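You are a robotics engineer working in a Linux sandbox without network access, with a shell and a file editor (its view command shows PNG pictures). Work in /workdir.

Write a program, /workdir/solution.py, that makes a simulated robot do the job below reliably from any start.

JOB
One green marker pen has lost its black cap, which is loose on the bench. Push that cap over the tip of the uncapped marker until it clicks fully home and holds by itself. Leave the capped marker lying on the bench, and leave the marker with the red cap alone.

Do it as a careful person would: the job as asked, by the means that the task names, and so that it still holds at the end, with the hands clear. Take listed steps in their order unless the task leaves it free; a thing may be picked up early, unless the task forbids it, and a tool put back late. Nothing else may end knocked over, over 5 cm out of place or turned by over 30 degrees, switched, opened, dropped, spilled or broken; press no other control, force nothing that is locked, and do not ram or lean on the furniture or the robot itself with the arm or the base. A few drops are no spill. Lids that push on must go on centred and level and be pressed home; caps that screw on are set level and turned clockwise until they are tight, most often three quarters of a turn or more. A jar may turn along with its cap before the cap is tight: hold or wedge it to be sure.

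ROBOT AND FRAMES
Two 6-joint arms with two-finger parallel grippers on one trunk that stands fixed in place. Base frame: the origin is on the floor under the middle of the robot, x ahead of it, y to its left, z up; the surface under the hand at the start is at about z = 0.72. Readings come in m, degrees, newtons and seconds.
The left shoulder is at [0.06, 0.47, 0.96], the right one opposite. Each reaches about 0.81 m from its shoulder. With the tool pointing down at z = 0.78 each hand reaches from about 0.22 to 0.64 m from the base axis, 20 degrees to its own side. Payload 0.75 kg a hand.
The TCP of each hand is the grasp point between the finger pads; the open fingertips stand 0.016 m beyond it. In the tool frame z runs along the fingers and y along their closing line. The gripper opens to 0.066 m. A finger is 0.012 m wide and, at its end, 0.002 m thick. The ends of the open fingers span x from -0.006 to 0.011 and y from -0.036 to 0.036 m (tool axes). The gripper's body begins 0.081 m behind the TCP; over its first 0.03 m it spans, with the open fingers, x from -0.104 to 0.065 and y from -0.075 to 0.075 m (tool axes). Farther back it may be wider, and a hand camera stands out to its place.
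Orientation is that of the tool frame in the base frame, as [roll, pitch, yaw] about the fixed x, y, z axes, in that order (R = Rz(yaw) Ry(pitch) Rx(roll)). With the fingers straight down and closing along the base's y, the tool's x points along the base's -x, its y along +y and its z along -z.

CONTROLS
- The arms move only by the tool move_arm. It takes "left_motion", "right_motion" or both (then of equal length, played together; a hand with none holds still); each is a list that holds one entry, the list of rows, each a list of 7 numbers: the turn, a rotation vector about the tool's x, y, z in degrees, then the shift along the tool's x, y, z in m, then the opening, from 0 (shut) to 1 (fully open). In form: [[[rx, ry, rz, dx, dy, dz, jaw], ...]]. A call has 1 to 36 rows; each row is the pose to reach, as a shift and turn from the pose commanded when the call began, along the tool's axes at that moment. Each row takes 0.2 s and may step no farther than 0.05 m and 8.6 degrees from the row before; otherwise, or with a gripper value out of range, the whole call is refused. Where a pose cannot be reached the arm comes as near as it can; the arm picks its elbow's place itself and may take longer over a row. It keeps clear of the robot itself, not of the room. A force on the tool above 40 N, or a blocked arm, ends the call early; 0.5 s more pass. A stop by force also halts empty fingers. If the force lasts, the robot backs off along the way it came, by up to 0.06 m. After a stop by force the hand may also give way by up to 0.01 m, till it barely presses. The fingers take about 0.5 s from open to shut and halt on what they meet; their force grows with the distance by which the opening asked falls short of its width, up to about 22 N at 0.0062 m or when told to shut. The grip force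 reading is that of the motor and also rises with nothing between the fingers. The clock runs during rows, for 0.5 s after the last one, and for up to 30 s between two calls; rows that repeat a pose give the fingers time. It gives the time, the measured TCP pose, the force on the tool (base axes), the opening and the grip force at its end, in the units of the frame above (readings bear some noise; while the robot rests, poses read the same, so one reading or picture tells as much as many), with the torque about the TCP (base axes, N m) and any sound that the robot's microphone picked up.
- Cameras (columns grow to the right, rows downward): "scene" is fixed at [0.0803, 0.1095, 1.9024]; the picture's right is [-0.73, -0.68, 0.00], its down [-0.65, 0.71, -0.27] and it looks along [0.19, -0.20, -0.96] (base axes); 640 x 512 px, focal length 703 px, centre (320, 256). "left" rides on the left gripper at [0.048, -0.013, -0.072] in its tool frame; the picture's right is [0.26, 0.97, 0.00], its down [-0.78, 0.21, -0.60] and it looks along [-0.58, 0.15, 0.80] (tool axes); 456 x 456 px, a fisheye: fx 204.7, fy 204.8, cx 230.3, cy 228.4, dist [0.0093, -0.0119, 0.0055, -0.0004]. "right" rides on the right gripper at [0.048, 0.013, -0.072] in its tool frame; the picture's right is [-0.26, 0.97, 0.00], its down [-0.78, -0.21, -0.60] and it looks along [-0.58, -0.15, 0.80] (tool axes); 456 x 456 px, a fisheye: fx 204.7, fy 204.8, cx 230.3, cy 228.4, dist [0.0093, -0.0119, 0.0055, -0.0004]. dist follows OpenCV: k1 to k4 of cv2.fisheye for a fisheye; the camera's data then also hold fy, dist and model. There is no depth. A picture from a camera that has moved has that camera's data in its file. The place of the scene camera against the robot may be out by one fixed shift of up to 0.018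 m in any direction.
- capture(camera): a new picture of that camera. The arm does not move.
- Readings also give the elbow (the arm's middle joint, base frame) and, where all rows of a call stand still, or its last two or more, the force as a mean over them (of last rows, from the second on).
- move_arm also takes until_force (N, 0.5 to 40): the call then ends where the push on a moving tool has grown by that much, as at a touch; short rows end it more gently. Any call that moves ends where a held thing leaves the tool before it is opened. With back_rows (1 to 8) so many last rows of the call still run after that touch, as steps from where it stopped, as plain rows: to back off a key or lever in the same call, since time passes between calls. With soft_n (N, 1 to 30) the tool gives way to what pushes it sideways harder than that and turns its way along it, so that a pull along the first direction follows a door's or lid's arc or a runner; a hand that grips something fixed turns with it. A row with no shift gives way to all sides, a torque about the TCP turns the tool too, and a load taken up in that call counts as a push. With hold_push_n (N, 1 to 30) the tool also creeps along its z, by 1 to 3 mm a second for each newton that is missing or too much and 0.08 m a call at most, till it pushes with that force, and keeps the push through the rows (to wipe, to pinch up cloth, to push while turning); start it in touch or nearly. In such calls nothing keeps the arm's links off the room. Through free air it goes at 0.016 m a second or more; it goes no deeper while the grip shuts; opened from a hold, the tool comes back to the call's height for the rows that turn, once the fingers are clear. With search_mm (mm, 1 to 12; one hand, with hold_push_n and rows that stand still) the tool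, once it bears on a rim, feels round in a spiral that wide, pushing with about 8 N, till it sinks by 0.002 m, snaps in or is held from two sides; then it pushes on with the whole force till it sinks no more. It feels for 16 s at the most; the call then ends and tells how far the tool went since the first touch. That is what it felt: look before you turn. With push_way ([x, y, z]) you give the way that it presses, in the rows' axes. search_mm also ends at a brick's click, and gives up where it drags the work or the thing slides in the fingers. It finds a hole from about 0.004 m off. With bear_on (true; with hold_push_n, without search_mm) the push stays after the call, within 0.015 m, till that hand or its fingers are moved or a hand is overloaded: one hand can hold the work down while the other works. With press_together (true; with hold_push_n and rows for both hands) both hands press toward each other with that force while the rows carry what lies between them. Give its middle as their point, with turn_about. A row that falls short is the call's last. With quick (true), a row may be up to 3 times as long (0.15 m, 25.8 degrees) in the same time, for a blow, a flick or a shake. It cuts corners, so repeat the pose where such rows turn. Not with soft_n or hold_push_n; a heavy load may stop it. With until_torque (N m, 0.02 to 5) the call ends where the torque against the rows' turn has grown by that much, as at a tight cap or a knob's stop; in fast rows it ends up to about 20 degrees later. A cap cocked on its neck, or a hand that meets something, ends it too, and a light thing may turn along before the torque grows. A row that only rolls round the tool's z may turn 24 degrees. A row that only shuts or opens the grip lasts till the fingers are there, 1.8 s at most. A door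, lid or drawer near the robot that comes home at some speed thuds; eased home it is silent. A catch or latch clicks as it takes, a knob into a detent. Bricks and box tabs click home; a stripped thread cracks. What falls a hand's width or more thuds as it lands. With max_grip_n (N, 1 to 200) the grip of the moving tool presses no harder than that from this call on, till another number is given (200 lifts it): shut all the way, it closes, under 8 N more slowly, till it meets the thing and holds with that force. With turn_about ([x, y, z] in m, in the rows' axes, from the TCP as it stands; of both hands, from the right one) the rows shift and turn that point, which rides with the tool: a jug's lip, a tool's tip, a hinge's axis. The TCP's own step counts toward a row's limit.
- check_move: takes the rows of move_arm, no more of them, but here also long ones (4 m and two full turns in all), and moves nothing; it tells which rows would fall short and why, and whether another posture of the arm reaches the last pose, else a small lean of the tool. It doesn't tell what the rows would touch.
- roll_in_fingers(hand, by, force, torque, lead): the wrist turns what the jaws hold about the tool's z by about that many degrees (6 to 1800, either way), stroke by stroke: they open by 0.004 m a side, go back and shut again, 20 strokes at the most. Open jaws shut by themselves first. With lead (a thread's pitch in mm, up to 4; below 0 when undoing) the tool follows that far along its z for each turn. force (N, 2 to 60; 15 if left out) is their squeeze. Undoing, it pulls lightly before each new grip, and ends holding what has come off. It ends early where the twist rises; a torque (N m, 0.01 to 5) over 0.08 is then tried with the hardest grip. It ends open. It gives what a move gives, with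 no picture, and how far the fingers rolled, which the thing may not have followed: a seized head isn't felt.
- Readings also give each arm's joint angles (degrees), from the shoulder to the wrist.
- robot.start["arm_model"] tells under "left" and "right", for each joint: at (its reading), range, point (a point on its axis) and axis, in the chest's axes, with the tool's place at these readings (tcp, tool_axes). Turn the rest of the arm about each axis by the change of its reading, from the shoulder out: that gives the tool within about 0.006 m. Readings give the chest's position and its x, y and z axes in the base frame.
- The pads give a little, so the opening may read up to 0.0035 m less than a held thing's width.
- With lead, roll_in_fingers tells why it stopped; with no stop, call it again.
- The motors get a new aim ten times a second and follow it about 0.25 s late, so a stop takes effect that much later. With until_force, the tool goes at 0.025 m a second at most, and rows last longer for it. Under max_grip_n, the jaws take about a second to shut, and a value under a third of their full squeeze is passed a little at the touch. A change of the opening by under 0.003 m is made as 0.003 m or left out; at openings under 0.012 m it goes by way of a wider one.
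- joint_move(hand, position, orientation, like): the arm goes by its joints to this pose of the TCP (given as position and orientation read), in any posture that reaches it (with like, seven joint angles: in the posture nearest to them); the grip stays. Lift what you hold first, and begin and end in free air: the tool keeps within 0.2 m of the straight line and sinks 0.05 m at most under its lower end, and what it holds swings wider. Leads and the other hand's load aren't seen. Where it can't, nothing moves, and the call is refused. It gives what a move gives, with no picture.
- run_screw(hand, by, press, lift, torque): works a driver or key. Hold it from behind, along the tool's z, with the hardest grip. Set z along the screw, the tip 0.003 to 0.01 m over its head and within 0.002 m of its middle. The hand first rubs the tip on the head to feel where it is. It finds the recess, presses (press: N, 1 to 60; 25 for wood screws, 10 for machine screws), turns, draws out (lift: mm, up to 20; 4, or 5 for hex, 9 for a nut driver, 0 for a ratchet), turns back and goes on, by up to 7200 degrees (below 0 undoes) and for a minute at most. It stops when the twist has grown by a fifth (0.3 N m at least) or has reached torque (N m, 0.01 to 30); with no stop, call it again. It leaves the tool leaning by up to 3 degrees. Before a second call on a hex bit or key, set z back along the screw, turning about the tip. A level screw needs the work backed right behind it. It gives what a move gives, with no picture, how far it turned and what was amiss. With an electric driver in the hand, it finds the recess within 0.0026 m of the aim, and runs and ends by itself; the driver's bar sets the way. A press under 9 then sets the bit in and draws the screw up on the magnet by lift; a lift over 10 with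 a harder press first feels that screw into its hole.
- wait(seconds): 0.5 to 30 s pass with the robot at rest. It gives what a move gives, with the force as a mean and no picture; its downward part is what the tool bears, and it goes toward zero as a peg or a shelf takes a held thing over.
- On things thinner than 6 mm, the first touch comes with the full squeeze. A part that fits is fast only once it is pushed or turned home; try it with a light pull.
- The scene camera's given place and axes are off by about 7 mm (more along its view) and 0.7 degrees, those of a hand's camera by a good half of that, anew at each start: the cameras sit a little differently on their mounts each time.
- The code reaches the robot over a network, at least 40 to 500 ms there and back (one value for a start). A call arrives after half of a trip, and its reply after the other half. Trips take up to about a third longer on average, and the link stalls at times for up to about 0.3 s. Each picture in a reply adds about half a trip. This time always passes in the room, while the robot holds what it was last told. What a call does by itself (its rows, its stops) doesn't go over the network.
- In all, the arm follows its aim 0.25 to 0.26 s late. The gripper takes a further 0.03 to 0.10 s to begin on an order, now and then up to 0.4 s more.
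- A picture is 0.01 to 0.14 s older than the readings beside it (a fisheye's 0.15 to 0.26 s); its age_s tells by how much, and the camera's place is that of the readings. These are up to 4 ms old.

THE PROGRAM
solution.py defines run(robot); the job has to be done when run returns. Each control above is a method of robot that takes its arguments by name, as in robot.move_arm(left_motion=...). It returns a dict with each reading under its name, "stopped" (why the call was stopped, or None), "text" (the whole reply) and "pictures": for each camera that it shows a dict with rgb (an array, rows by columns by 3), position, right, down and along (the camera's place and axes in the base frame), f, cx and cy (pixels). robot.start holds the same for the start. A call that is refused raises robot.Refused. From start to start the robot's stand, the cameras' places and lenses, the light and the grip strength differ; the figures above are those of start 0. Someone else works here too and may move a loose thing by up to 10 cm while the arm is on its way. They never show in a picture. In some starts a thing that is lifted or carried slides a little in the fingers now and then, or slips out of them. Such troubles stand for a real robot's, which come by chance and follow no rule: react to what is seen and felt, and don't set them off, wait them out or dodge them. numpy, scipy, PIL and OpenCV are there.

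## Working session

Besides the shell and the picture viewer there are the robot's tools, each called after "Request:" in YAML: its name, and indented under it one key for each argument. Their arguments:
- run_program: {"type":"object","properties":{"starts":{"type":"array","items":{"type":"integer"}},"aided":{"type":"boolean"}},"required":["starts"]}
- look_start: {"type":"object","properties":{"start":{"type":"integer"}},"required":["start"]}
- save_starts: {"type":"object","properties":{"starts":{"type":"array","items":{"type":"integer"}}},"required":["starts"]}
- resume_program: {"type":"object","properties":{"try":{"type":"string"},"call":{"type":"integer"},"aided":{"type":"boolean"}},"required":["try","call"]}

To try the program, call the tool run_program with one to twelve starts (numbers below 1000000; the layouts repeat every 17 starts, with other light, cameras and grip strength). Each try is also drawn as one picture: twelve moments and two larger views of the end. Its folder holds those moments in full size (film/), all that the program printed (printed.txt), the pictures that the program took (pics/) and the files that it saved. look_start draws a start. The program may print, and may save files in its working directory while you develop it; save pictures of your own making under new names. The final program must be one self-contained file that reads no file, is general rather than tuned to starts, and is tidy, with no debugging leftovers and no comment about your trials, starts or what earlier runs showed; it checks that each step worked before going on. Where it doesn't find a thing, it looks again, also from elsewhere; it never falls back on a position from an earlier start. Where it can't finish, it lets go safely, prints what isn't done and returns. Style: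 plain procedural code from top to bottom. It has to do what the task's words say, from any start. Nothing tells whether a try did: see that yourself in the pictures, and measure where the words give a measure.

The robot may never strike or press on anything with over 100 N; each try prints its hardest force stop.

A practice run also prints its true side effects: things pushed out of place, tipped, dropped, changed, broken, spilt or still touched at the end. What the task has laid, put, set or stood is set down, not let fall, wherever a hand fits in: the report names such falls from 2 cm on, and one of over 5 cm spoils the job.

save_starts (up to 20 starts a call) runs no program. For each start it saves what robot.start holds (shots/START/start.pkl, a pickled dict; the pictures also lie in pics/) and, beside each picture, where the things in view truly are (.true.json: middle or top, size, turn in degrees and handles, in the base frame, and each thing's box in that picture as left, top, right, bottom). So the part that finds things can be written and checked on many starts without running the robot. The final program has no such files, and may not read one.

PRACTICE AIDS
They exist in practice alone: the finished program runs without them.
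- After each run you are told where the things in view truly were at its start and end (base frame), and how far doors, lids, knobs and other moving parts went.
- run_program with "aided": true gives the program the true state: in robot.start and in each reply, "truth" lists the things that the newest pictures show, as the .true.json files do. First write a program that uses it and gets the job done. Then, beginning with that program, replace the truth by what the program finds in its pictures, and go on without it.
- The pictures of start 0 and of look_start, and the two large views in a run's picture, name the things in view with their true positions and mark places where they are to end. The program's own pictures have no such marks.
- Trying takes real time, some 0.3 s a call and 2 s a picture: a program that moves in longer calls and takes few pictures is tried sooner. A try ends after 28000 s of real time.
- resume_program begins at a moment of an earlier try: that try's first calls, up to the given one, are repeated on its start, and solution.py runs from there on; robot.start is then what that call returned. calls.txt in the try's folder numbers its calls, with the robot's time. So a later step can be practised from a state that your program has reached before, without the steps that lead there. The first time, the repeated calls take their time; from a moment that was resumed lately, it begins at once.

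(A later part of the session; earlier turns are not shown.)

Request:
run_program:
  starts: [1,2,7,9,10,11,12,13,14,15]

```text
start 1: the program ran to its end; ended at 142 s after 73 calls; force stops 0; side effects: none; picture: runs/015_start1/film.png
truly, at the start (base frame, m): black-ink marker pen middle [0.359, 0.161, 0.73], turned -53.0 degrees; marker cap middle [0.35, -0.08, 0.744], turned -90.0 degrees; rubber stamp middle [0.515, 0.1, 0.759], turned -82.0 degrees; contents card middle [0.505, 0.23, 0.72], turned -86.0 degrees; ink pad middle [0.525, -0.01, 0.726], turned -90.0 degrees; contents card middle [0.56, -0.15, 0.72], turned -104.0 degrees; red-ink marker pen middle [0.535, -0.252, 0.73], turned 168.0 degrees; ink pad lid middle [0.597, -0.01, 0.732], turned to 170.0 degrees (shut 0.0, open 175.0); marker cap middle [0.587, -0.263, 0.731], turned 168.0 degrees; label roll middle [0.63, 0.3, 0.771], turned -90.0 degrees; first bench drawer middle [0.416, 0.167, 0.589], slid to 0.0 (shut 0.0, open 0.32); print button middle [0.738, 0.175, 0.808], slid to -0.0 (shut 0.0, open 0.003); second bench drawer middle [0.416, -0.27, 0.589], slid to 0.0 (shut 0.0, open 0.32); printer switch middle [0.74, 0.268, 0.809], turned to -10.0 degrees (shut -10.0, open 10.0); polythene sleeve middle [0.56, -0.4, 0.72], its own corners [[0.461, -0.335, 0.72], [0.469, -0.475, 0.72], [0.658, -0.465, 0.72], [0.651, -0.325, 0.72]], 100% lying open
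truly, at the end (base frame, m): black-ink marker pen middle [0.361, 0.158, 0.73], turned -34.0 degrees; marker cap middle [0.37, 0.21, 0.731], turned -9.0 degrees; contents card middle [0.505, 0.23, 0.72], turned -86.0 degrees; red-ink marker pen middle [0.535, -0.252, 0.73], turned 168.0 degrees; rubber stamp middle [0.515, 0.1, 0.759], turned -82.0 degrees; contents card middle [0.56, -0.15, 0.72], turned -104.0 degrees; marker cap middle [0.587, -0.263, 0.731], turned 168.0 degrees; second bench drawer middle [0.416, -0.27, 0.589], slid to 0.0 (shut 0.0, open 0.32); first bench drawer middle [0.416, 0.167, 0.589], slid to 0.0 (shut 0.0, open 0.32); label roll middle [0.63, 0.3, 0.771], turned -90.0 degrees; polythene sleeve middle [0.56, -0.4, 0.72], its own corners [[0.461, -0.335, 0.72], [0.469, -0.475, 0.72], [0.658, -0.465, 0.72], [0.651, -0.325, 0.72]], 100% lying open; ink pad middle [0.525, -0.01, 0.726], turned -90.0 degrees; ink pad lid middle [0.597, -0.01, 0.732], turned to 170.0 degrees (shut 0.0, open 175.0); sponge middle [0.51, -0.56, 0.736]
truly, parts that move: ink pad lid turns from 0 (shut) to 175 (open) degrees: 170 at the start, 170 to 170 on the way, 170 at the end; first bench drawer slides from 0 (shut) to 320 (open) mm: 0 at the start, 0 to 0 on the way, 0 at the end; print button slides from 0 (shut) to 3 (open) mm: -0 at the start, -0 to -0 on the way, -0 at the end; second bench drawer slides from 0 (shut) to 320 (open) mm: 0 at the start, 0 to 0 on the way, 0 at the end; printer switch turns from -10 (shut) to 10 (open) degrees: -10 at the start, -10 to -10 on the way, -10 at the end; postal scale tare button slides from 0 (shut) to 2 (open) mm: -0 at the start, -0 to -0 on the way, -0 at the end
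The cap is on and the marker lies on the bench.

start 2: the program ran to its end; ended at 124 s after 84 calls; force stops 0; side effects: none; picture: runs/015_start2/film.png
truly, at the start (base frame, m): black-ink marker pen middle [0.359, 0.111, 0.73], turned -53.0 degrees; marker cap middle [0.35, -0.13, 0.744], turned -90.0 degrees; ink pad middle [0.525, -0.06, 0.726], turned -90.0 degrees; contents card middle [0.56, -0.2, 0.72], turned -104.0 degrees; red-ink marker pen middle [0.535, -0.302, 0.73], turned 168.0 degrees; ink pad lid middle [0.597, -0.06, 0.732], turned to 170.0 degrees (shut 0.0, open 175.0); rubber stamp middle [0.515, 0.05, 0.759], turned -82.0 degrees; marker cap middle [0.587, -0.313, 0.731], turned 168.0 degrees; contents card middle [0.505, 0.18, 0.72], turned -86.0 degrees; postal scale tare button middle [0.696, -0.128, 0.739], slid to -0.0 (shut 0.0, open 0.002); second bench drawer middle [0.416, -0.32, 0.589], slid to 0.0 (shut 0.0, open 0.32); polythene sleeve middle [0.56, -0.45, 0.72], its own corners [[0.461, -0.385, 0.72], [0.469, -0.525, 0.72], [0.658, -0.515, 0.72], [0.651, -0.375, 0.72]], 100% lying open; label roll middle [0.63, 0.25, 0.771], turned -90.0 degrees; first bench drawer middle [0.416, 0.117, 0.589], slid to 0.0 (shut 0.0, open 0.32)
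truly, at the end (base frame, m): black-ink marker pen middle [0.359, 0.11, 0.73], turned -16.0 degrees; marker cap middle [0.366, 0.162, 0.731], turned -8.0 degrees; contents card middle [0.505, 0.18, 0.72], turned -86.0 degrees; red-ink marker pen middle [0.535, -0.302, 0.73], turned 168.0 degrees; contents card middle [0.56, -0.2, 0.72], turned -104.0 degrees; rubber stamp middle [0.515, 0.05, 0.759], turned -82.0 degrees; ink pad middle [0.525, -0.06, 0.726], turned -90.0 degrees; marker cap middle [0.587, -0.313, 0.731], turned 168.0 degrees; label roll middle [0.63, 0.25, 0.771], turned -90.0 degrees; second bench drawer middle [0.416, -0.32, 0.589], slid to 0.0 (shut 0.0, open 0.32); first bench drawer middle [0.416, 0.117, 0.589], slid to 0.0 (shut 0.0, open 0.32); polythene sleeve middle [0.56, -0.45, 0.72], its own corners [[0.461, -0.385, 0.72], [0.469, -0.525, 0.72], [0.658, -0.515, 0.72], [0.651, -0.375, 0.72]], 100% lying open; ink pad lid middle [0.597, -0.06, 0.732], turned to 170.0 degrees (shut 0.0, open 175.0); postal scale tare button middle [0.696, -0.128, 0.739], slid to -0.0 (shut 0.0, open 0.002); print button middle [0.738, 0.125, 0.808], slid to -0.0 (shut 0.0, open 0.003); sponge middle [0.51, -0.61, 0.736]
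truly, parts that move: ink pad lid turns from 0 (shut) to 175 (open) degrees: 170 at the start, 170 to 170 on the way, 170 at the end; postal scale tare button slides from 0 (shut) to 2 (open) mm: -0 at the start, -0 to -0 on the way, -0 at the end; second bench drawer slides from 0 (shut) to 320 (open) mm: 0 at the start, 0 to 0 on the way, 0 at the end; first bench drawer slides from 0 (shut) to 320 (open) mm: 0 at the start, 0 to 0 on the way, 0 at the end; printer switch turns from -10 (shut) to 10 (open) degrees: -10 at the start, -10 to -10 on the way, -10 at the end; print button slides from 0 (shut) to 3 (open) mm: -0 at the start, -0 to -0 on the way, -0 at the end
The cap is on and the marker lies on the bench.

start 7: the program ran to its end; ended at 130 s after 80 calls; force stops 0; side effects: none; picture: runs/015_start7/film.png
truly, at the start (base frame, m): black-ink marker pen middle [0.359, 0.161, 0.73], turned -53.0 degrees; marker cap middle [0.35, -0.08, 0.744], turned -90.0 degrees; rubber stamp middle [0.515, 0.1, 0.759], turned -82.0 degrees; ink pad middle [0.525, -0.01, 0.726], turned -90.0 degrees; contents card middle [0.56, -0.15, 0.72], turned -104.0 degrees; red-ink marker pen middle [0.535, -0.252, 0.73], turned 168.0 degrees; contents card middle [0.505, 0.23, 0.72], turned -86.0 degrees; ink pad lid middle [0.597, -0.01, 0.732], turned to 170.0 degrees (shut 0.0, open 175.0); marker cap middle [0.587, -0.263, 0.731], turned 168.0 degrees; label roll middle [0.63, 0.3, 0.771], turned -90.0 degrees; postal scale tare button middle [0.696, -0.078, 0.739], slid to -0.0 (shut 0.0, open 0.002); print button middle [0.738, 0.175, 0.808], slid to -0.0 (shut 0.0, open 0.003); polythene sleeve middle [0.56, -0.4, 0.72], its own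 corners [[0.461, -0.335, 0.72], [0.469, -0.475, 0.72], [0.658, -0.465, 0.72], [0.651, -0.325, 0.72]], 100% lying open; printer switch middle [0.74, 0.268, 0.809], turned to -10.0 degrees (shut -10.0, open 10.0)
truly, at the end (base frame, m): black-ink marker pen middle [0.364, 0.157, 0.73], turned -10.0 degrees; marker cap middle [0.372, 0.209, 0.73], turned -9.0 degrees; contents card middle [0.505, 0.23, 0.72], turned -86.0 degrees; red-ink marker pen middle [0.535, -0.252, 0.73], turned 168.0 degrees; rubber stamp middle [0.515, 0.1, 0.759], turned -82.0 degrees; contents card middle [0.56, -0.15, 0.72], turned -104.0 degrees; marker cap middle [0.587, -0.263, 0.731], turned 168.0 degrees; label roll middle [0.63, 0.3, 0.771], turned -90.0 degrees; polythene sleeve middle [0.56, -0.4, 0.72], its own corners [[0.461, -0.335, 0.72], [0.469, -0.475, 0.72], [0.658, -0.465, 0.72], [0.651, -0.325, 0.72]], 100% lying open; ink pad middle [0.525, -0.01, 0.726], turned -90.0 degrees; ink pad lid middle [0.597, -0.01, 0.732], turned to 170.0 degrees (shut 0.0, open 175.0); sponge middle [0.51, -0.56, 0.736]; printer switch middle [0.74, 0.268, 0.809], turned to -10.0 degrees (shut -10.0, open 10.0); print button middle [0.738, 0.175, 0.808], slid to -0.0 (shut 0.0, open 0.003); postal scale tare button middle [0.696, -0.078, 0.739], slid to -0.0 (shut 0.0, open 0.002)
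truly, parts that move: ink pad lid turns from 0 (shut) to 175 (open) degrees: 170 at the start, 170 to 170 on the way, 170 at the end; postal scale tare button slides from 0 (shut) to 2 (open) mm: -0 at the start, -0 to -0 on the way, -0 at the end; print button slides from 0 (shut) to 3 (open) mm: -0 at the start, -0 to -0 on the way, -0 at the end; printer switch turns from -10 (shut) to 10 (open) degrees: -10 at the start, -10 to -10 on the way, -10 at the end
The cap is on and the marker lies on the bench.

start 9: the program ran to its end; ended at 116 s after 80 calls; force stops 0; side effects: none; picture: runs/015_start9/film.png
truly, at the start (base frame, m): black-ink marker pen middle [0.359, 0.061, 0.73], turned -53.0 degrees; contents card middle [0.505, 0.13, 0.72], turned -86.0 degrees; rubber stamp middle [0.515, 0.0, 0.759], turned -82.0 degrees; marker cap middle [0.35, -0.18, 0.744], turned -90.0 degrees; red-ink marker pen middle [0.535, -0.352, 0.73], turned 168.0 degrees; label roll middle [0.63, 0.2, 0.771], turned -90.0 degrees; contents card middle [0.56, -0.25, 0.72], turned -104.0 degrees; marker cap middle [0.587, -0.363, 0.731], turned 168.0 degrees; ink pad middle [0.525, -0.11, 0.726], turned -90.0 degrees; ink pad lid middle [0.597, -0.11, 0.732], turned to 170.0 degrees (shut 0.0, open 175.0); first bench drawer middle [0.416, 0.067, 0.589], slid to 0.0 (shut 0.0, open 0.32); print button middle [0.738, 0.075, 0.808], slid to -0.0 (shut 0.0, open 0.003); printer switch middle [0.74, 0.168, 0.809], turned to -10.0 degrees (shut -10.0, open 10.0); postal scale tare button middle [0.696, -0.178, 0.739], slid to -0.0 (shut 0.0, open 0.002); polythene sleeve middle [0.56, -0.5, 0.72], its own corners [[0.461, -0.435, 0.72], [0.469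, -0.575, 0.72], [0.659, -0.565, 0.72], [0.651, -0.425, 0.72]], 100% lying open; second bench drawer middle [0.416, -0.37, 0.589], slid to 0.0 (shut 0.0, open 0.32)
truly, at the end (base frame, m): black-ink marker pen middle [0.36, 0.061, 0.73], turned -9.0 degrees; marker cap middle [0.367, 0.113, 0.73], turned -8.0 degrees; contents card middle [0.505, 0.13, 0.72], turned -86.0 degrees; red-ink marker pen middle [0.535, -0.352, 0.73], turned 168.0 degrees; contents card middle [0.56, -0.25, 0.72], turned -104.0 degrees; ink pad middle [0.525, -0.11, 0.726], turned -90.0 degrees; label roll middle [0.63, 0.2, 0.771], turned -90.0 degrees; marker cap middle [0.587, -0.363, 0.731], turned 168.0 degrees; rubber stamp middle [0.515, 0.0, 0.759], turned -82.0 degrees; ink pad lid middle [0.597, -0.11, 0.732], turned to 170.0 degrees (shut 0.0, open 175.0); second bench drawer middle [0.416, -0.37, 0.589], slid to 0.0 (shut 0.0, open 0.32); first bench drawer middle [0.416, 0.067, 0.589], slid to 0.0 (shut 0.0, open 0.32); polythene sleeve middle [0.56, -0.5, 0.72], its own corners [[0.461, -0.435, 0.72], [0.469, -0.575, 0.72], [0.659, -0.565, 0.72], [0.651, -0.425, 0.72]], 100% lying open
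truly, parts that move: ink pad lid turns from 0 (shut) to 175 (open) degrees: 170 at the start, 170 to 170 on the way, 170 at the end; first bench drawer slides from 0 (shut) to 320 (open) mm: 0 at the start, 0 to 0 on the way, 0 at the end; print button slides from 0 (shut) to 3 (open) mm: -0 at the start, -0 to -0 on the way, -0 at the end; printer switch turns from -10 (shut) to 10 (open) degrees: -10 at the start, -10 to -10 on the way, -10 at the end; postal scale tare button slides from 0 (shut) to 2 (open) mm: -0 at the start, -0 to -0 on the way, -0 at the end; second bench drawer slides from 0 (shut) to 320 (open) mm: 0 at the start, 0 to 0 on the way, 0 at the end
The cap is on and the marker lies on the bench.

start 10: the program ran to its end; ended at 144 s after 85 calls; force stops 0; side effects: none; picture: runs/015_start10/film.png
truly, at the start (base frame, m): black-ink marker pen middle [0.359, 0.161, 0.73], turned -53.0 degrees; marker cap middle [0.35, -0.08, 0.744], turned -90.0 degrees; contents card middle [0.505, 0.23, 0.72], turned -86.0 degrees; rubber stamp middle [0.515, 0.1, 0.759], turned -82.0 degrees; label roll middle [0.63, 0.3, 0.771], turned -90.0 degrees; ink pad middle [0.525, -0.01, 0.726], turned -90.0 degrees; printer switch middle [0.74, 0.268, 0.809], turned to -10.0 degrees (shut -10.0, open 10.0); print button middle [0.738, 0.175, 0.808], slid to -0.0 (shut 0.0, open 0.003); contents card middle [0.56, -0.15, 0.72], turned -104.0 degrees; red-ink marker pen middle [0.535, -0.252, 0.73], turned 168.0 degrees; ink pad lid middle [0.597, -0.01, 0.732], turned to 170.0 degrees (shut 0.0, open 175.0); label printer middle [0.819, 0.22, 0.762], turned -90.0 degrees; marker cap middle [0.587, -0.263, 0.731], turned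 168.0 degrees; label printer lid middle [0.852, 0.22, 0.83], turned to -0.0 degrees (shut 0.0, open 100.0)
truly, at the end (base frame, m): black-ink marker pen middle [0.362, 0.159, 0.73], turned -147.0 degrees; marker cap middle [0.37, 0.211, 0.731], turned -9.0 degrees; contents card middle [0.505, 0.23, 0.72], turned -86.0 degrees; red-ink marker pen middle [0.535, -0.252, 0.73], turned 168.0 degrees; rubber stamp middle [0.515, 0.1, 0.759], turned -82.0 degrees; contents card middle [0.56, -0.15, 0.72], turned -104.0 degrees; marker cap middle [0.587, -0.263, 0.731], turned 168.0 degrees; label roll middle [0.63, 0.3, 0.771], turned -90.0 degrees; polythene sleeve middle [0.56, -0.4, 0.72], its own corners [[0.461, -0.335, 0.72], [0.469, -0.475, 0.72], [0.658, -0.465, 0.72], [0.651, -0.325, 0.72]], 100% lying open; ink pad middle [0.525, -0.01, 0.726], turned -90.0 degrees; ink pad lid middle [0.597, -0.01, 0.732], turned to 170.0 degrees (shut 0.0, open 175.0); sponge middle [0.51, -0.56, 0.736]
truly, parts that move: printer switch turns from -10 (shut) to 10 (open) degrees: -10 at the start, -10 to -10 on the way, -10 at the end; print button slides from 0 (shut) to 3 (open) mm: -0 at the start, -0 to -0 on the way, -0 at the end; ink pad lid turns from 0 (shut) to 175 (open) degrees: 170 at the start, 170 to 170 on the way, 170 at the end; label printer lid turns from 0 (shut) to 100 (open) degrees: -0 at the start, -0 to -0 on the way, -0 at the end; postal scale tare button slides from 0 (shut) to 2 (open) mm: -0 at the start, -0 to -0 on the way, -0 at the end
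The cap is on and the marker lies on the bench.

start 11: the program ran to its end; ended at 133 s after 79 calls; force stops 0; side effects: none; picture: runs/015_start11/film.png
truly, at the start (base frame, m): black-ink marker pen middle [0.359, 0.111, 0.73], turned -53.0 degrees; marker cap middle [0.35, -0.13, 0.744], turned -90.0 degrees; rubber stamp middle [0.515, 0.05, 0.759], turned -82.0 degrees; contents card middle [0.505, 0.18, 0.72], turned -86.0 degrees; label roll middle [0.63, 0.25, 0.771], turned -90.0 degrees; ink pad middle [0.525, -0.06, 0.726], turned -90.0 degrees; ink pad lid middle [0.597, -0.06, 0.732], turned to 170.0 degrees (shut 0.0, open 175.0); contents card middle [0.56, -0.2, 0.72], turned -104.0 degrees; red-ink marker pen middle [0.535, -0.302, 0.73], turned 168.0 degrees; print button middle [0.738, 0.125, 0.808], slid to -0.0 (shut 0.0, open 0.003); first bench drawer middle [0.416, 0.117, 0.589], slid to 0.0 (shut 0.0, open 0.32); printer switch middle [0.74, 0.218, 0.809], turned to -10.0 degrees (shut -10.0, open 10.0); marker cap middle [0.587, -0.313, 0.731], turned 168.0 degrees; label printer middle [0.819, 0.17, 0.762], turned -90.0 degrees
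truly, at the end (base frame, m): black-ink marker pen middle [0.361, 0.108, 0.73], turned -13.0 degrees; marker cap middle [0.37, 0.16, 0.73], turned -10.0 degrees; contents card middle [0.505, 0.18, 0.72], turned -86.0 degrees; red-ink marker pen middle [0.535, -0.302, 0.73], turned 168.0 degrees; contents card middle [0.56, -0.2, 0.72], turned -104.0 degrees; rubber stamp middle [0.515, 0.05, 0.759], turned -82.0 degrees; marker cap middle [0.587, -0.313, 0.731], turned 168.0 degrees; ink pad middle [0.525, -0.06, 0.726], turned -90.0 degrees; label roll middle [0.63, 0.25, 0.771], turned -90.0 degrees; first bench drawer middle [0.416, 0.117, 0.589], slid to 0.0 (shut 0.0, open 0.32); polythene sleeve middle [0.56, -0.45, 0.72], its own corners [[0.461, -0.385, 0.72], [0.469, -0.525, 0.72], [0.658, -0.515, 0.72], [0.651, -0.375, 0.72]], 100% lying open; ink pad lid middle [0.597, -0.06, 0.732], turned to 170.0 degrees (shut 0.0, open 175.0); postal scale tare button middle [0.696, -0.128, 0.739], slid to -0.0 (shut 0.0, open 0.002); print button middle [0.738, 0.125, 0.808], slid to -0.0 (shut 0.0, open 0.003); sponge middle [0.51, -0.61, 0.736]
truly, parts that move: ink pad lid turns from 0 (shut) to 175 (open) degrees: 170 at the start, 170 to 170 on the way, 170 at the end; print button slides from 0 (shut) to 3 (open) mm: -0 at the start, -0 to -0 on the way, -0 at the end; first bench drawer slides from 0 (shut) to 320 (open) mm: 0 at the start, 0 to 0 on the way, 0 at the end; printer switch turns from -10 (shut) to 10 (open) degrees: -10 at the start, -10 to -10 on the way, -10 at the end; postal scale tare button slides from 0 (shut) to 2 (open) mm: -0 at the start, -0 to -0 on the way, -0 at the end
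The cap is on and the marker lies on the bench.

start 12: the program ran to its end; ended at 114 s after 78 calls; force stops 0; side effects: none; picture: runs/015_start12/film.png
truly, at the start (base frame, m): black-ink marker pen middle [0.359, 0.111, 0.73], turned -53.0 degrees; marker cap middle [0.35, -0.13, 0.744], turned -90.0 degrees; ink pad middle [0.525, -0.06, 0.726], turned -90.0 degrees; rubber stamp middle [0.515, 0.05, 0.759], turned -82.0 degrees; contents card middle [0.505, 0.18, 0.72], turned -86.0 degrees; contents card middle [0.56, -0.2, 0.72], turned -104.0 degrees; red-ink marker pen middle [0.535, -0.302, 0.73], turned 168.0 degrees; ink pad lid middle [0.597, -0.06, 0.732], turned to 170.0 degrees (shut 0.0, open 175.0); label roll middle [0.63, 0.25, 0.771], turned -90.0 degrees; marker cap middle [0.587, -0.313, 0.731], turned 168.0 degrees
truly, at the end (base frame, m): black-ink marker pen middle [0.36, 0.112, 0.73], turned -18.0 degrees; marker cap middle [0.369, 0.164, 0.731], turned -10.0 degrees; contents card middle [0.505, 0.18, 0.72], turned -86.0 degrees; red-ink marker pen middle [0.535, -0.302, 0.73], turned 168.0 degrees; contents card middle [0.56, -0.2, 0.72], turned -104.0 degrees; rubber stamp middle [0.515, 0.05, 0.759], turned -82.0 degrees; ink pad middle [0.525, -0.06, 0.726], turned -90.0 degrees; marker cap middle [0.587, -0.313, 0.731], turned 168.0 degrees; label roll middle [0.63, 0.25, 0.771], turned -90.0 degrees; second bench drawer middle [0.416, -0.32, 0.589], slid to 0.0 (shut 0.0, open 0.32); first bench drawer middle [0.416, 0.117, 0.589], slid to 0.0 (shut 0.0, open 0.32); polythene sleeve middle [0.56, -0.45, 0.72], its own corners [[0.461, -0.385, 0.72], [0.469, -0.525, 0.72], [0.658, -0.515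, 0.72], [0.651, -0.375, 0.72]], 100% lying open; ink pad lid middle [0.597, -0.06, 0.732], turned to 170.0 degrees (shut 0.0, open 175.0); postal scale tare button middle [0.696, -0.128, 0.739], slid to -0.0 (shut 0.0, open 0.002); print button middle [0.738, 0.125, 0.808], slid to -0.0 (shut 0.0, open 0.003); sponge middle [0.51, -0.61, 0.736]
truly, parts that move: ink pad lid turns from 0 (shut) to 175 (open) degrees: 170 at the start, 170 to 170 on the way, 170 at the end; second bench drawer slides from 0 (shut) to 320 (open) mm: 0 at the start, 0 to 0 on the way, 0 at the end; first bench drawer slides from 0 (shut) to 320 (open) mm: 0 at the start, 0 to 0 on the way, 0 at the end; printer switch turns from -10 (shut) to 10 (open) degrees: -10 at the start, -10 to -10 on the way, -10 at the end; print button slides from 0 (shut) to 3 (open) mm: -0 at the start, -0 to -0 on the way, -0 at the end; postal scale tare button slides from 0 (shut) to 2 (open) mm: -0 at the start, -0 to -0 on the way, -0 at the end
The cap is on and the marker lies on the bench.

start 13: the program ran to its end; ended at 118 s after 77 calls; force stops 0; side effects: none; picture: runs/015_start13/film.png
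truly, at the start (base frame, m): black-ink marker pen middle [0.359, 0.111, 0.73], turned -53.0 degrees; contents card middle [0.505, 0.18, 0.72], turned -86.0 degrees; marker cap middle [0.35, -0.13, 0.744], turned -90.0 degrees; rubber stamp middle [0.515, 0.05, 0.759], turned -82.0 degrees; label roll middle [0.63, 0.25, 0.771], turned -90.0 degrees; red-ink marker pen middle [0.535, -0.302, 0.73], turned 168.0 degrees; contents card middle [0.56, -0.2, 0.72], turned -104.0 degrees; ink pad middle [0.525, -0.06, 0.726], turned -90.0 degrees; marker cap middle [0.587, -0.313, 0.731], turned 168.0 degrees; print button middle [0.738, 0.125, 0.808], slid to -0.0 (shut 0.0, open 0.003); printer switch middle [0.74, 0.218, 0.809], turned to -10.0 degrees (shut -10.0, open 10.0); ink pad lid middle [0.597, -0.06, 0.732], turned to 170.0 degrees (shut 0.0, open 175.0)
truly, at the end (base frame, m): black-ink marker pen middle [0.363, 0.105, 0.73], turned -21.0 degrees; marker cap middle [0.371, 0.157, 0.731], turned -8.0 degrees; contents card middle [0.505, 0.18, 0.72], turned -86.0 degrees; red-ink marker pen middle [0.535, -0.302, 0.73], turned 168.0 degrees; contents card middle [0.56, -0.2, 0.72], turned -104.0 degrees; rubber stamp middle [0.515, 0.05, 0.759], turned -82.0 degrees; marker cap middle [0.587, -0.313, 0.731], turned 168.0 degrees; ink pad middle [0.525, -0.06, 0.726], turned -90.0 degrees; label roll middle [0.63, 0.25, 0.771], turned -90.0 degrees; polythene sleeve middle [0.56, -0.45, 0.72], its own corners [[0.461, -0.385, 0.72], [0.469, -0.525, 0.72], [0.658, -0.515, 0.72], [0.651, -0.375, 0.72]], 100% lying open; ink pad lid middle [0.597, -0.06, 0.732], turned to 170.0 degrees (shut 0.0, open 175.0); postal scale tare button middle [0.696, -0.128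, 0.739], slid to -0.0 (shut 0.0, open 0.002); sponge middle [0.51, -0.61, 0.736]
truly, parts that move: print button slides from 0 (shut) to 3 (open) mm: -0 at the start, -0 to -0 on the way, -0 at the end; printer switch turns from -10 (shut) to 10 (open) degrees: -10 at the start, -10 to -10 on the way, -10 at the end; ink pad lid turns from 0 (shut) to 175 (open) degrees: 170 at the start, 170 to 170 on the way, 170 at the end; postal scale tare button slides from 0 (shut) to 2 (open) mm: -0 at the start, -0 to -0 on the way, -0 at the end
The cap is on and the marker lies on the bench.

start 14: the program ran to its end; ended at 132 s after 77 calls; force stops 0; side effects: none; picture: runs/015_start14/film.png
truly, at the start (base frame, m): black-ink marker pen middle [0.359, 0.111, 0.73], turned -53.0 degrees; marker cap middle [0.35, -0.13, 0.744], turned -90.0 degrees; red-ink marker pen middle [0.535, -0.302, 0.73], turned 168.0 degrees; contents card middle [0.56, -0.2, 0.72], turned -104.0 degrees; ink pad middle [0.525, -0.06, 0.726], turned -90.0 degrees; rubber stamp middle [0.515, 0.05, 0.759], turned -82.0 degrees; marker cap middle [0.587, -0.313, 0.731], turned 168.0 degrees; ink pad lid middle [0.597, -0.06, 0.732], turned to 170.0 degrees (shut 0.0, open 175.0); contents card middle [0.505, 0.18, 0.72], turned -86.0 degrees; second bench drawer middle [0.416, -0.32, 0.589], slid to 0.0 (shut 0.0, open 0.32); polythene sleeve middle [0.56, -0.45, 0.72], its own corners [[0.461, -0.385, 0.72], [0.469, -0.525, 0.72], [0.658, -0.515, 0.72], [0.651, -0.375, 0.72]], 100% lying open; label roll middle [0.63, 0.25, 0.771], turned -90.0 degrees; first bench drawer middle [0.416, 0.117, 0.589], slid to 0.0 (shut 0.0, open 0.32)
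truly, at the end (base frame, m): black-ink marker pen middle [0.361, 0.106, 0.73], turned -44.0 degrees; marker cap middle [0.368, 0.159, 0.731], turned -8.0 degrees; contents card middle [0.505, 0.18, 0.72], turned -86.0 degrees; red-ink marker pen middle [0.535, -0.302, 0.73], turned 168.0 degrees; contents card middle [0.56, -0.2, 0.72], turned -104.0 degrees; rubber stamp middle [0.515, 0.05, 0.759], turned -82.0 degrees; marker cap middle [0.587, -0.313, 0.731], turned 168.0 degrees; ink pad middle [0.525, -0.06, 0.726], turned -90.0 degrees; label roll middle [0.63, 0.25, 0.771], turned -90.0 degrees; second bench drawer middle [0.416, -0.32, 0.589], slid to 0.0 (shut 0.0, open 0.32); first bench drawer middle [0.416, 0.117, 0.589], slid to 0.0 (shut 0.0, open 0.32); polythene sleeve middle [0.56, -0.45, 0.72], its own corners [[0.461, -0.385, 0.72], [0.469, -0.525, 0.72], [0.658, -0.515, 0.72], [0.651, -0.375, 0.72]], 100% lying open; ink pad lid middle [0.597, -0.06, 0.732], turned to 170.0 degrees (shut 0.0, open 175.0); postal scale tare button middle [0.696, -0.128, 0.739], slid to -0.0 (shut 0.0, open 0.002); sponge middle [0.51, -0.61, 0.736]
truly, parts that move: ink pad lid turns from 0 (shut) to 175 (open) degrees: 170 at the start, 170 to 170 on the way, 170 at the end; second bench drawer slides from 0 (shut) to 320 (open) mm: 0 at the start, 0 to 0 on the way, 0 at the end; first bench drawer slides from 0 (shut) to 320 (open) mm: 0 at the start, 0 to 0 on the way, 0 at the end; printer switch turns from -10 (shut) to 10 (open) degrees: -10 at the start, -10 to -10 on the way, -10 at the end; print button slides from 0 (shut) to 3 (open) mm: -0 at the start, -0 to -0 on the way, -0 at the end; postal scale tare button slides from 0 (shut) to 2 (open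) mm: -0 at the start, -0 to -0 on the way, -0 at the end
The cap is on and the marker lies on the bench.

start 15: the program ran to its end; ended at 126 s after 77 calls; force stops 0; side effects: none; picture: runs/015_start15/film.png
truly, at the start (base frame, m): black-ink marker pen middle [0.359, 0.111, 0.73], turned -53.0 degrees; marker cap middle [0.35, -0.13, 0.744], turned -90.0 degrees; rubber stamp middle [0.515, 0.05, 0.759], turned -82.0 degrees; contents card middle [0.505, 0.18, 0.72], turned -86.0 degrees; red-ink marker pen middle [0.535, -0.302, 0.73], turned 168.0 degrees; contents card middle [0.56, -0.2, 0.72], turned -104.0 degrees; ink pad middle [0.525, -0.06, 0.726], turned -90.0 degrees; marker cap middle [0.587, -0.313, 0.731], turned 168.0 degrees; ink pad lid middle [0.597, -0.06, 0.732], turned to 170.0 degrees (shut 0.0, open 175.0); label roll middle [0.63, 0.25, 0.771], turned -90.0 degrees; first bench drawer middle [0.416, 0.117, 0.589], slid to 0.0 (shut 0.0, open 0.32); postal scale tare button middle [0.696, -0.128, 0.739], slid to -0.0 (shut 0.0, open 0.002); print button middle [0.738, 0.125, 0.808], slid to -0.0 (shut 0.0, open 0.003); polythene sleeve middle [0.56, -0.45, 0.72], its own corners [[0.461, -0.385, 0.72], [0.469, -0.525, 0.72], [0.659, -0.515, 0.72], [0.651, -0.375, 0.72]], 100% lying open
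truly, at the end (base frame, m): black-ink marker pen middle [0.363, 0.107, 0.73], turned -12.0 degrees; marker cap middle [0.371, 0.159, 0.73], turned -9.0 degrees; contents card middle [0.505, 0.18, 0.72], turned -86.0 degrees; red-ink marker pen middle [0.535, -0.302, 0.73], turned 168.0 degrees; contents card middle [0.56, -0.2, 0.72], turned -104.0 degrees; rubber stamp middle [0.515, 0.05, 0.759], turned -82.0 degrees; ink pad middle [0.525, -0.06, 0.726], turned -90.0 degrees; marker cap middle [0.587, -0.313, 0.731], turned 168.0 degrees; label roll middle [0.63, 0.25, 0.771], turned -90.0 degrees; second bench drawer middle [0.416, -0.32, 0.589], slid to 0.0 (shut 0.0, open 0.32); first bench drawer middle [0.416, 0.117, 0.589], slid to 0.0 (shut 0.0, open 0.32); polythene sleeve middle [0.56, -0.45, 0.72], its own corners [[0.461, -0.385, 0.72], [0.469, -0.525, 0.72], [0.659, -0.515, 0.72], [0.651, -0.375, 0.72]], 100% lying open; ink pad lid middle [0.597, -0.06, 0.732], turned to 170.0 degrees (shut 0.0, open 175.0); postal scale tare button middle [0.696, -0.128, 0.739], slid to -0.0 (shut 0.0, open 0.002); sponge middle [0.51, -0.61, 0.736]
truly, parts that move: ink pad lid turns from 0 (shut) to 175 (open) degrees: 170 at the start, 170 to 170 on the way, 170 at the end; first bench drawer slides from 0 (shut) to 320 (open) mm: 0 at the start, 0 to 0 on the way, 0 at the end; postal scale tare button slides from 0 (shut) to 2 (open) mm: -0 at the start, -0 to -0 on the way, -0 at the end; print button slides from 0 (shut) to 3 (open) mm: -0 at the start, -0 to -0 on the way, -0 at the end; second bench drawer slides from 0 (shut) to 320 (open) mm: 0 at the start, 0 to 0 on the way, 0 at the end; printer switch turns from -10 (shut) to 10 (open) degrees: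 -10 at the start, -10 to -10 on the way, -10 at the end
The cap is on and the marker lies on the bench.
```

```bash
cd /workdir && ls && ls dev src && cat dev/build.sh && cat dev/wrap.py && wc -l src/*.py && ls tries 2>/dev/null | tail -30
```

```text
__pycache__
dev
pics
runs
shots
solution.py
src
start0
view
dev:
base.py
build.sh
cam.py
ctl.py
e1.py
e2.py
e3.py
e4.py
e4a.py
e5.py
e5a.py
e6.py
e7.py
e8.py
fingerfit.py
firsts.py
fit.py
kin.py
lib.py
mont.py
off.pkl
t.py
v.py
wrap.py

src:
a_head.py
b_arms.py
c_vision.py
d_task.py
#!/bin/sh
# build.sh [extra dev files]
cd /workdir; cat src/a_head.py src/b_arms.py src/c_vision.py src/d_task.py "$@" > solution.py; python -m py_compile solution.py

# ---- dev wrapper
import pickle as _pk, time as _tm
_LOG=[]; _T=[0]
_TR=[]
def _p(*a): _TR.append(' '.join(['%5.1f'%_T[0],*map(str,a)]))
_print=print
def print(*a): _p('>>>',*a); _print(*a)
def _truth(r):
    t=r.get('truth')
    if not t: return ''
    t=t['things'] if isinstance(t,dict) else t
    return ' '.join('%s%s t%d'%(o['name'][0],o['centre'],o['tilt']) for o in t if o['name'].startswith('black') or (o['name']=='marker cap' and o['centre'][0]<0.56))
class _Proxy:
    def __init__(s,robot): s.r=robot; s.start=robot.start; s.Refused=robot.Refused; _LOG.append(('start',{},robot.start)); s.n=0; s.last=None
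    def __getattr__(s,name):
        def call(**kw):
            r=getattr(s.r,name)(**kw); s.n+=1; _LOG.append((name,kw,r)); _T[0]=r.get('time_s',_T[0])
            extra=[l[:200] for l in r['text'].split('\n') if not l.startswith(('left','right','chest','time','stops so far'))] if name!='capture' else []
            if extra: _p('#%d'%s.n,extra)
            if name=='capture' and _truth(r) and _truth(r)!=s.last: s.last=_truth(r); _p('#%d'%s.n,'   truth',_truth(r))
            return r
        return call
def _trace(name,show):
    f=globals()[name]
    def g(*a,**k):
        out=f(*a,**k); _LOG.append(('note',name,show(out,*a))); _p('#%d'%_R[0].n,name,_LOG[-1][2]); return out
    globals()[name]=g
def _f(v,k=1): return np.round(np.asarray(v)*k,3 if k==1 else 1).tolist()
def _g(g): return 'ang %.0f at %s'%(np.degrees(np.arctan2(g[0,2],g[2,2])),_f(g[:3,3],1e3)) if g is not None else None
_R=[None]; _LAST={}
_loc=locate
def locate(*a,**k):
    out=_loc(*a,**k); _LAST.setdefault('loc',[]).append(out[1]); return out
_fit=fit
def fit(*a,**k):
    out=_fit(*a,**k); _LAST['sh']=out[1]; _LAST['views']=a[0](out[0]); return out
_trace('survey',lambda o,c,t,h:'%s %s'%(t,[(round(float(s),2),_f(p[:3,3]),np.round(p[:3,2],1).tolist()) for s,p in o[:1]+[x for x in o if apart(x[1],o[0][1])[0]>0.015][:1]]))
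_trace('check_grip',lambda o,rig,s,t:'%s %s %.2f'%(t,_g(rig[s]['grip']),max(_LAST['loc'][-9:])))
_trace('take',lambda o,rig,s,t:'%s %s %s'%(s,_f(rig[s]['taken'][:3,3]),_f(rig[s]['taken'][:3,2])))
_fp=fit_pair
def fit_pair(*a):
    o=_fp(*a); _LAST.setdefault('fp',[]).append(o); return o
def _sh(rig):
    f=_LAST.pop('fp'); return [x[3] for x in f if x[0] is rig['left']['grip']][0]+[len(f)]
_trace('measure_pair',lambda o,rig,b:'off %s %s sh %s | %s | %s'%(_f(o[1][:3,3],1e3),_f(o[1][:2,2],57.3),np.round(_sh(rig),2).tolist(),_g(rig['left']['grip']),_g(rig['right']['grip'])))
_trace('push',lambda o,rig,f,n:'%d depth %.1f'%(f,1e3*cap_depth(rig)))
_trace('calibrate',lambda o,rig,s:str(_f(rig[s]['lens'],1e3)))
_trace('lay',lambda o,rig,s,t,p:t)
_run=run
def run(robot):
    _R[0]=_Proxy(robot)
    try: _run(_R[0])
    finally: _pk.dump(_LOG,open('log.pkl','wb')); open('trace.txt','w').write('\n'.join(_TR)+'\n')
  107 src/a_head.py
  146 src/b_arms.py
  306 src/c_vision.py
  353 src/d_task.py
  912 total
```

```bash
cd /workdir && cat src/a_head.py src/b_arms.py
```

```text
"""Push the loose black cap onto the bare green marker and lay the marker back on the bench.

The right hand takes the cap and the left hand the marker. Both parts are located by fitting
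their outlines in the pictures. The hands line them up low over the bench, press the cap home
and try it with a light pull.

A pose is a 4 x 4 matrix. A part's z runs along its axis: the marker's origin is its shoulder,
with z toward the nib; the cap's origin is its mouth, with z pointing out of it.
"""
import cv2
import numpy as np
from scipy.spatial.transform import Rotation

BENCH = 0.72
ATTEMPTS = 10
UP = np.array([0.0, 0.0, 1.0])
ORIGIN = np.eye(4)
FLIP = np.diag([1.0, -1.0, -1.0, 1.0])

SIDES = ('left', 'right')
OUTWARD = {'left': 1, 'right': -1}
PART = {'left': 'marker', 'right': 'cap'}

# Rows of (place along the axis, radius).
PROFILE = {
    'marker': 1e-3 * np.array([(-92, 0), (-92, 7.3), (-90.5, 8.5), (-62, 9.9), (-1, 10), (0, 9.5),
                               (0, 8), (15, 8), (23, 4.7), (23, 0)]),
    'cap': 1e-3 * np.array([(-47.5, 0), (-47.5, 7.5), (-45.5, 9), (-10, 10.4), (0, 10.5), (0, 0)]),
}
# Places along each thing that show its plain colour.
SPOTS = {
    'marker': [('marker', -0.082), ('marker', 0.006), ('marker', 0.015)],
    'cap': [('cap', -0.038), ('cap', -0.024), ('cap', -0.010)],
    'capped': [('marker', -0.082), ('cap', -0.036), ('cap', -0.012)],
}
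# The share of an outline that has to lie on edges for a part to count as seen.
GOOD_FIT = 0.5

# The six joints that move, and how far friction makes each one lag behind its command.
JOINTS = [0, 1, 3, 4, 5, 6]
LAG = np.radians([0.15, 1.1, 0.42, 0.25, 0.28, 0.22])

# Outer corners of a hand in its tool frame: fingertips, finger rail and both camera mounts.
HAND_CORNERS = np.array([(x, sign * y, z) for sign in (-1, 1) for x, y, z in [
    (0.003, 0.012, 0.016), (0.035, 0.075, -0.081), (-0.035, 0.075, -0.081),
    (0.065, 0.02, -0.07), (-0.104, 0.03, -0.081), (-0.104, 0.03, -0.14)]])


class Trouble(Exception):
    """A step did not work."""


# ---------------------------------------------------------------- geometry

def unit(vector):
    return np.asarray(vector, float) / np.linalg.norm(vector, axis=-1, keepdims=True)


def heading(degrees):
    return np.array([np.cos(np.radians(degrees)), np.sin(np.radians(degrees)), 0.0])


def rotation(vector):
    return cv2.Rodrigues(np.asarray(vector, float))[0]


def turn_of(pose):
    return Rotation.from_matrix(pose[:3, :3]).as_rotvec()


def frame(point, z, x):
    """The pose at a point with this z axis, and its x axis as near to x as can be."""
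    z = unit(z)
    x = unit(x - np.dot(x, z) * z)
    pose = np.eye(4)
    pose[:3] = np.c_[x, np.cross(z, x), z, point]
    return pose


def inv(pose):
    return np.linalg.inv(pose)


def apply(pose, points):
    return np.asarray(points) @ pose[:3, :3].T + pose[:3, 3]


def shifted(pose, shift):
    pose = pose.copy()
    pose[:3, 3] += shift
    return pose


def nudged(pose, change):
    """Move a pose in its own axes: three shifts, then up to three turns."""
    step = np.eye(4)
    step[:3, :3] = rotation(np.r_[change[3:], 0, 0, 0][:3])
    step[:3, 3] = change[:3]
    return pose @ step


def apart(a, b):
    """The distance and the angle, in degrees, between two poses."""
    step = inv(a) @ b
    return np.linalg.norm(step[:3, 3]), np.degrees(np.linalg.norm(turn_of(step)))


# ---------------------------------------------------------------- arms

def make_arm(start, side):
    model = start['arm_model'][side]
    axes, chest = np.transpose(start['chest axes']), np.array(start['chest position'])
    tool = axes @ np.transpose(model['tool_axes'])
    return {'zero': np.radians(model['at'])[JOINTS], 'range': np.radians(model['range'])[JOINTS],
            'points': np.array(model['point'])[JOINTS] @ axes.T + chest,
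            'axes': unit(np.array(model['axis'])[JOINTS] @ axes.T),
            'tool': frame(axes @ model['tcp'] + chest, tool[:, 2], tool[:, 0]),
            'lag': np.zeros(6), 'jaw': 1.0, 'lens': np.zeros(3), 'grip': None, 'home': None}


def forward(arm, angles):
    """The tool's pose at these joint angles, and its Jacobian."""
    pose, axes, points = np.eye(4), [], []
    for axis, point, angle in zip(arm['axes'], arm['points'], angles - arm['zero']):
        axes.append(pose[:3, :3] @ axis)
        points.append(apply(pose, point))
        joint = np.eye(4)
        joint[:3, :3] = rotation(axis * angle)
        joint[:3, 3] = point - joint[:3, :3] @ point
        pose = pose @ joint
    pose = pose @ arm['tool']
    return pose, np.hstack([np.cross(axes, pose[:3, 3] - points), axes]).T


def inverse(arm, goal, angles):
    """Joint angles near these that give the goal pose, or None."""
    for _ in range(30):
        pose, jacobian = forward(arm, angles)
        error = np.r_[goal[:3, 3] - pose[:3, 3], turn_of(goal @ inv(pose))]
        if np.abs(error).max() < 1e-6:
            return angles
        step = np.linalg.solve(jacobian.T @ jacobian + 1e-6 * np.eye(6), jacobian.T @ error)
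        angles = angles + step * min(1, 0.4 / np.abs(step).max())
    return None


def posture(arm, goal, margin=1):
    """Joint angles for a pose, some degrees clear of the limits and of a straight wrist, or None."""
    for seed in [arm['angles']] + [arm['zero'] + [0, 0, 0, 0, 0, roll] for roll in (0, 2, -2)]:
        angles = inverse(arm, goal, seed)
        if angles is not None:
            angles = (angles + np.pi) % (2 * np.pi) - np.pi
            room = min(*(angles - arm['range'][:, 0]), *(arm['range'][:, 1] - angles), angles[4] - 0.1)
            if room > np.radians(margin):
                return angles
    return None


def lowest(rig, side, tool):
    """The height of the lowest point of a hand at this pose and of what it holds."""
    points, grip = HAND_CORNERS, rig[side]['grip']
    if grip is not None:
        ends = (-0.092, 0.048) if side == 'left' else (-0.048, 0)
        points = np.vstack([points, apply(grip, np.outer(ends, UP))])
    return apply(tool, points)[:, 2].min()


def waypoints(rig, side, target, count):
    """Joint angles that take the tool straight to the target, rising where its turn would dip."""
    arm = rig[side]
    first, last = arm['pose'], forward(arm, target)[0]
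    floor = min(lowest(rig, side, first), lowest(rig, side, last))
    path = []
    for share in np.arange(1, count + 1) / count:
        angles = arm['angles'] + share * (target - arm['angles'])
        tool = forward(arm, angles)[0]
        tool[:3, 3] = first[:3, 3] + share * (last[:3, 3] - first[:3, 3])
        tool[2, 3] += max(0, floor - lowest(rig, side, tool))
        straight = inverse(arm, tool, angles)
        path.append(angles if straight is None else straight)
    return path


def take_readings(rig, reply):
    for side in SIDES:
        arm = rig[side]
        arm['pose'] = shifted(ORIGIN, reply[side + '_position'])
        arm['pose'][:3, :3] = Rotation.from_euler('xyz', reply[side + '_orientation'], True).as_matrix()
        read = np.radians(reply[side + '_joint angles'])[JOINTS]
        exact = inverse(arm, arm['pose'], read)
        arm['angles'] = read if exact is None else exact
        arm['opening'] = reply[side + '_opening']
    rig['heard'] += str(reply.get('heard', ''))


def play(rig, side, steps, **options):
    """Move one hand through these steps from its commanded pose; object to a stop or a lost part."""
    rows = [[*np.degrees(turn_of(step)).tolist(), *step[:3, 3].tolist(), rig[side]['jaw']] for step in steps]
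    try:
        reply = rig['robot'].move_arm(**{side + '_motion': [rows]}, **options)
    except rig['robot'].Refused as refusal:
        raise Trouble(f'a move was refused: {refusal}')
    take_readings(rig, reply)
    if reply['stopped']:
        rig[side]['lag'] = np.zeros(6)
    lost = [hand for hand in SIDES if rig[hand]['grip'] is not None and rig[hand]['opening'] < 0.013]
    for hand in lost:
        rig[hand]['grip'] = None
    if lost or reply['stopped']:
        raise Trouble(f'the {PART[lost[0]]} slipped out' if lost else reply['stopped'])


def follow(rig, side, path):
    """Go through joint angles, commanding each joint ahead by as much as it will lag."""
    arm = rig[side]
    before = aim = arm['angles']
    lag = arm['lag']
    back, steps = inv(forward(arm, aim + lag)[0]), []
    for angles in path:
        moving = np.abs(angles - aim) > 0.001
        lag, aim = np.where(moving, np.sign(angles - aim) * LAG, lag), np.where(moving, angles, aim)
        steps.append(back @ forward(arm, aim + lag)[0])
    arm['lag'] = lag
    play(rig, side, steps)
    slid = ((arm['angles'] - before) * np.sign(lag) > 0.0026) | (np.abs(aim - before) > 0.05)
    arm['lag'] = np.where(slid, lag, np.clip(aim + lag - arm['angles'], -LAG, LAG))


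def reach(rig, side, goal, pace=0.02, within=0.004, tries=2):
    """Bring the tool to a pose, at most pace metres a row, correcting by the readings."""
    arm = rig[side]
    target = posture(arm, goal)
    if target is None:
        raise Trouble(f'the {side} arm cannot reach far enough')
    for _ in range(tries):
        poses = [arm['pose']] + [forward(arm, angles)[0] for angles in waypoints(rig, side, target, 8)]
        distance, angle = np.max([apart(a, b) for a, b in zip(poses, poses[1:])], 0)
        path = waypoints(rig, side, target, int(8 * max(distance / pace, angle / 5)) + 1)
        for first in range(0, len(path), 36):
            follow(rig, side, path[first:first + 36])
        distance, angle = apart(arm['pose'], goal)
        if distance < within and angle < 1.5:
            return
    if distance > 0.025:
        raise Trouble(f'the {side} arm fell short')


def set_jaw(rig, side, jaw):
    if rig[side]['jaw'] != jaw:
        rig[side]['jaw'] = jaw
        play(rig, side, [ORIGIN] * 3)
```

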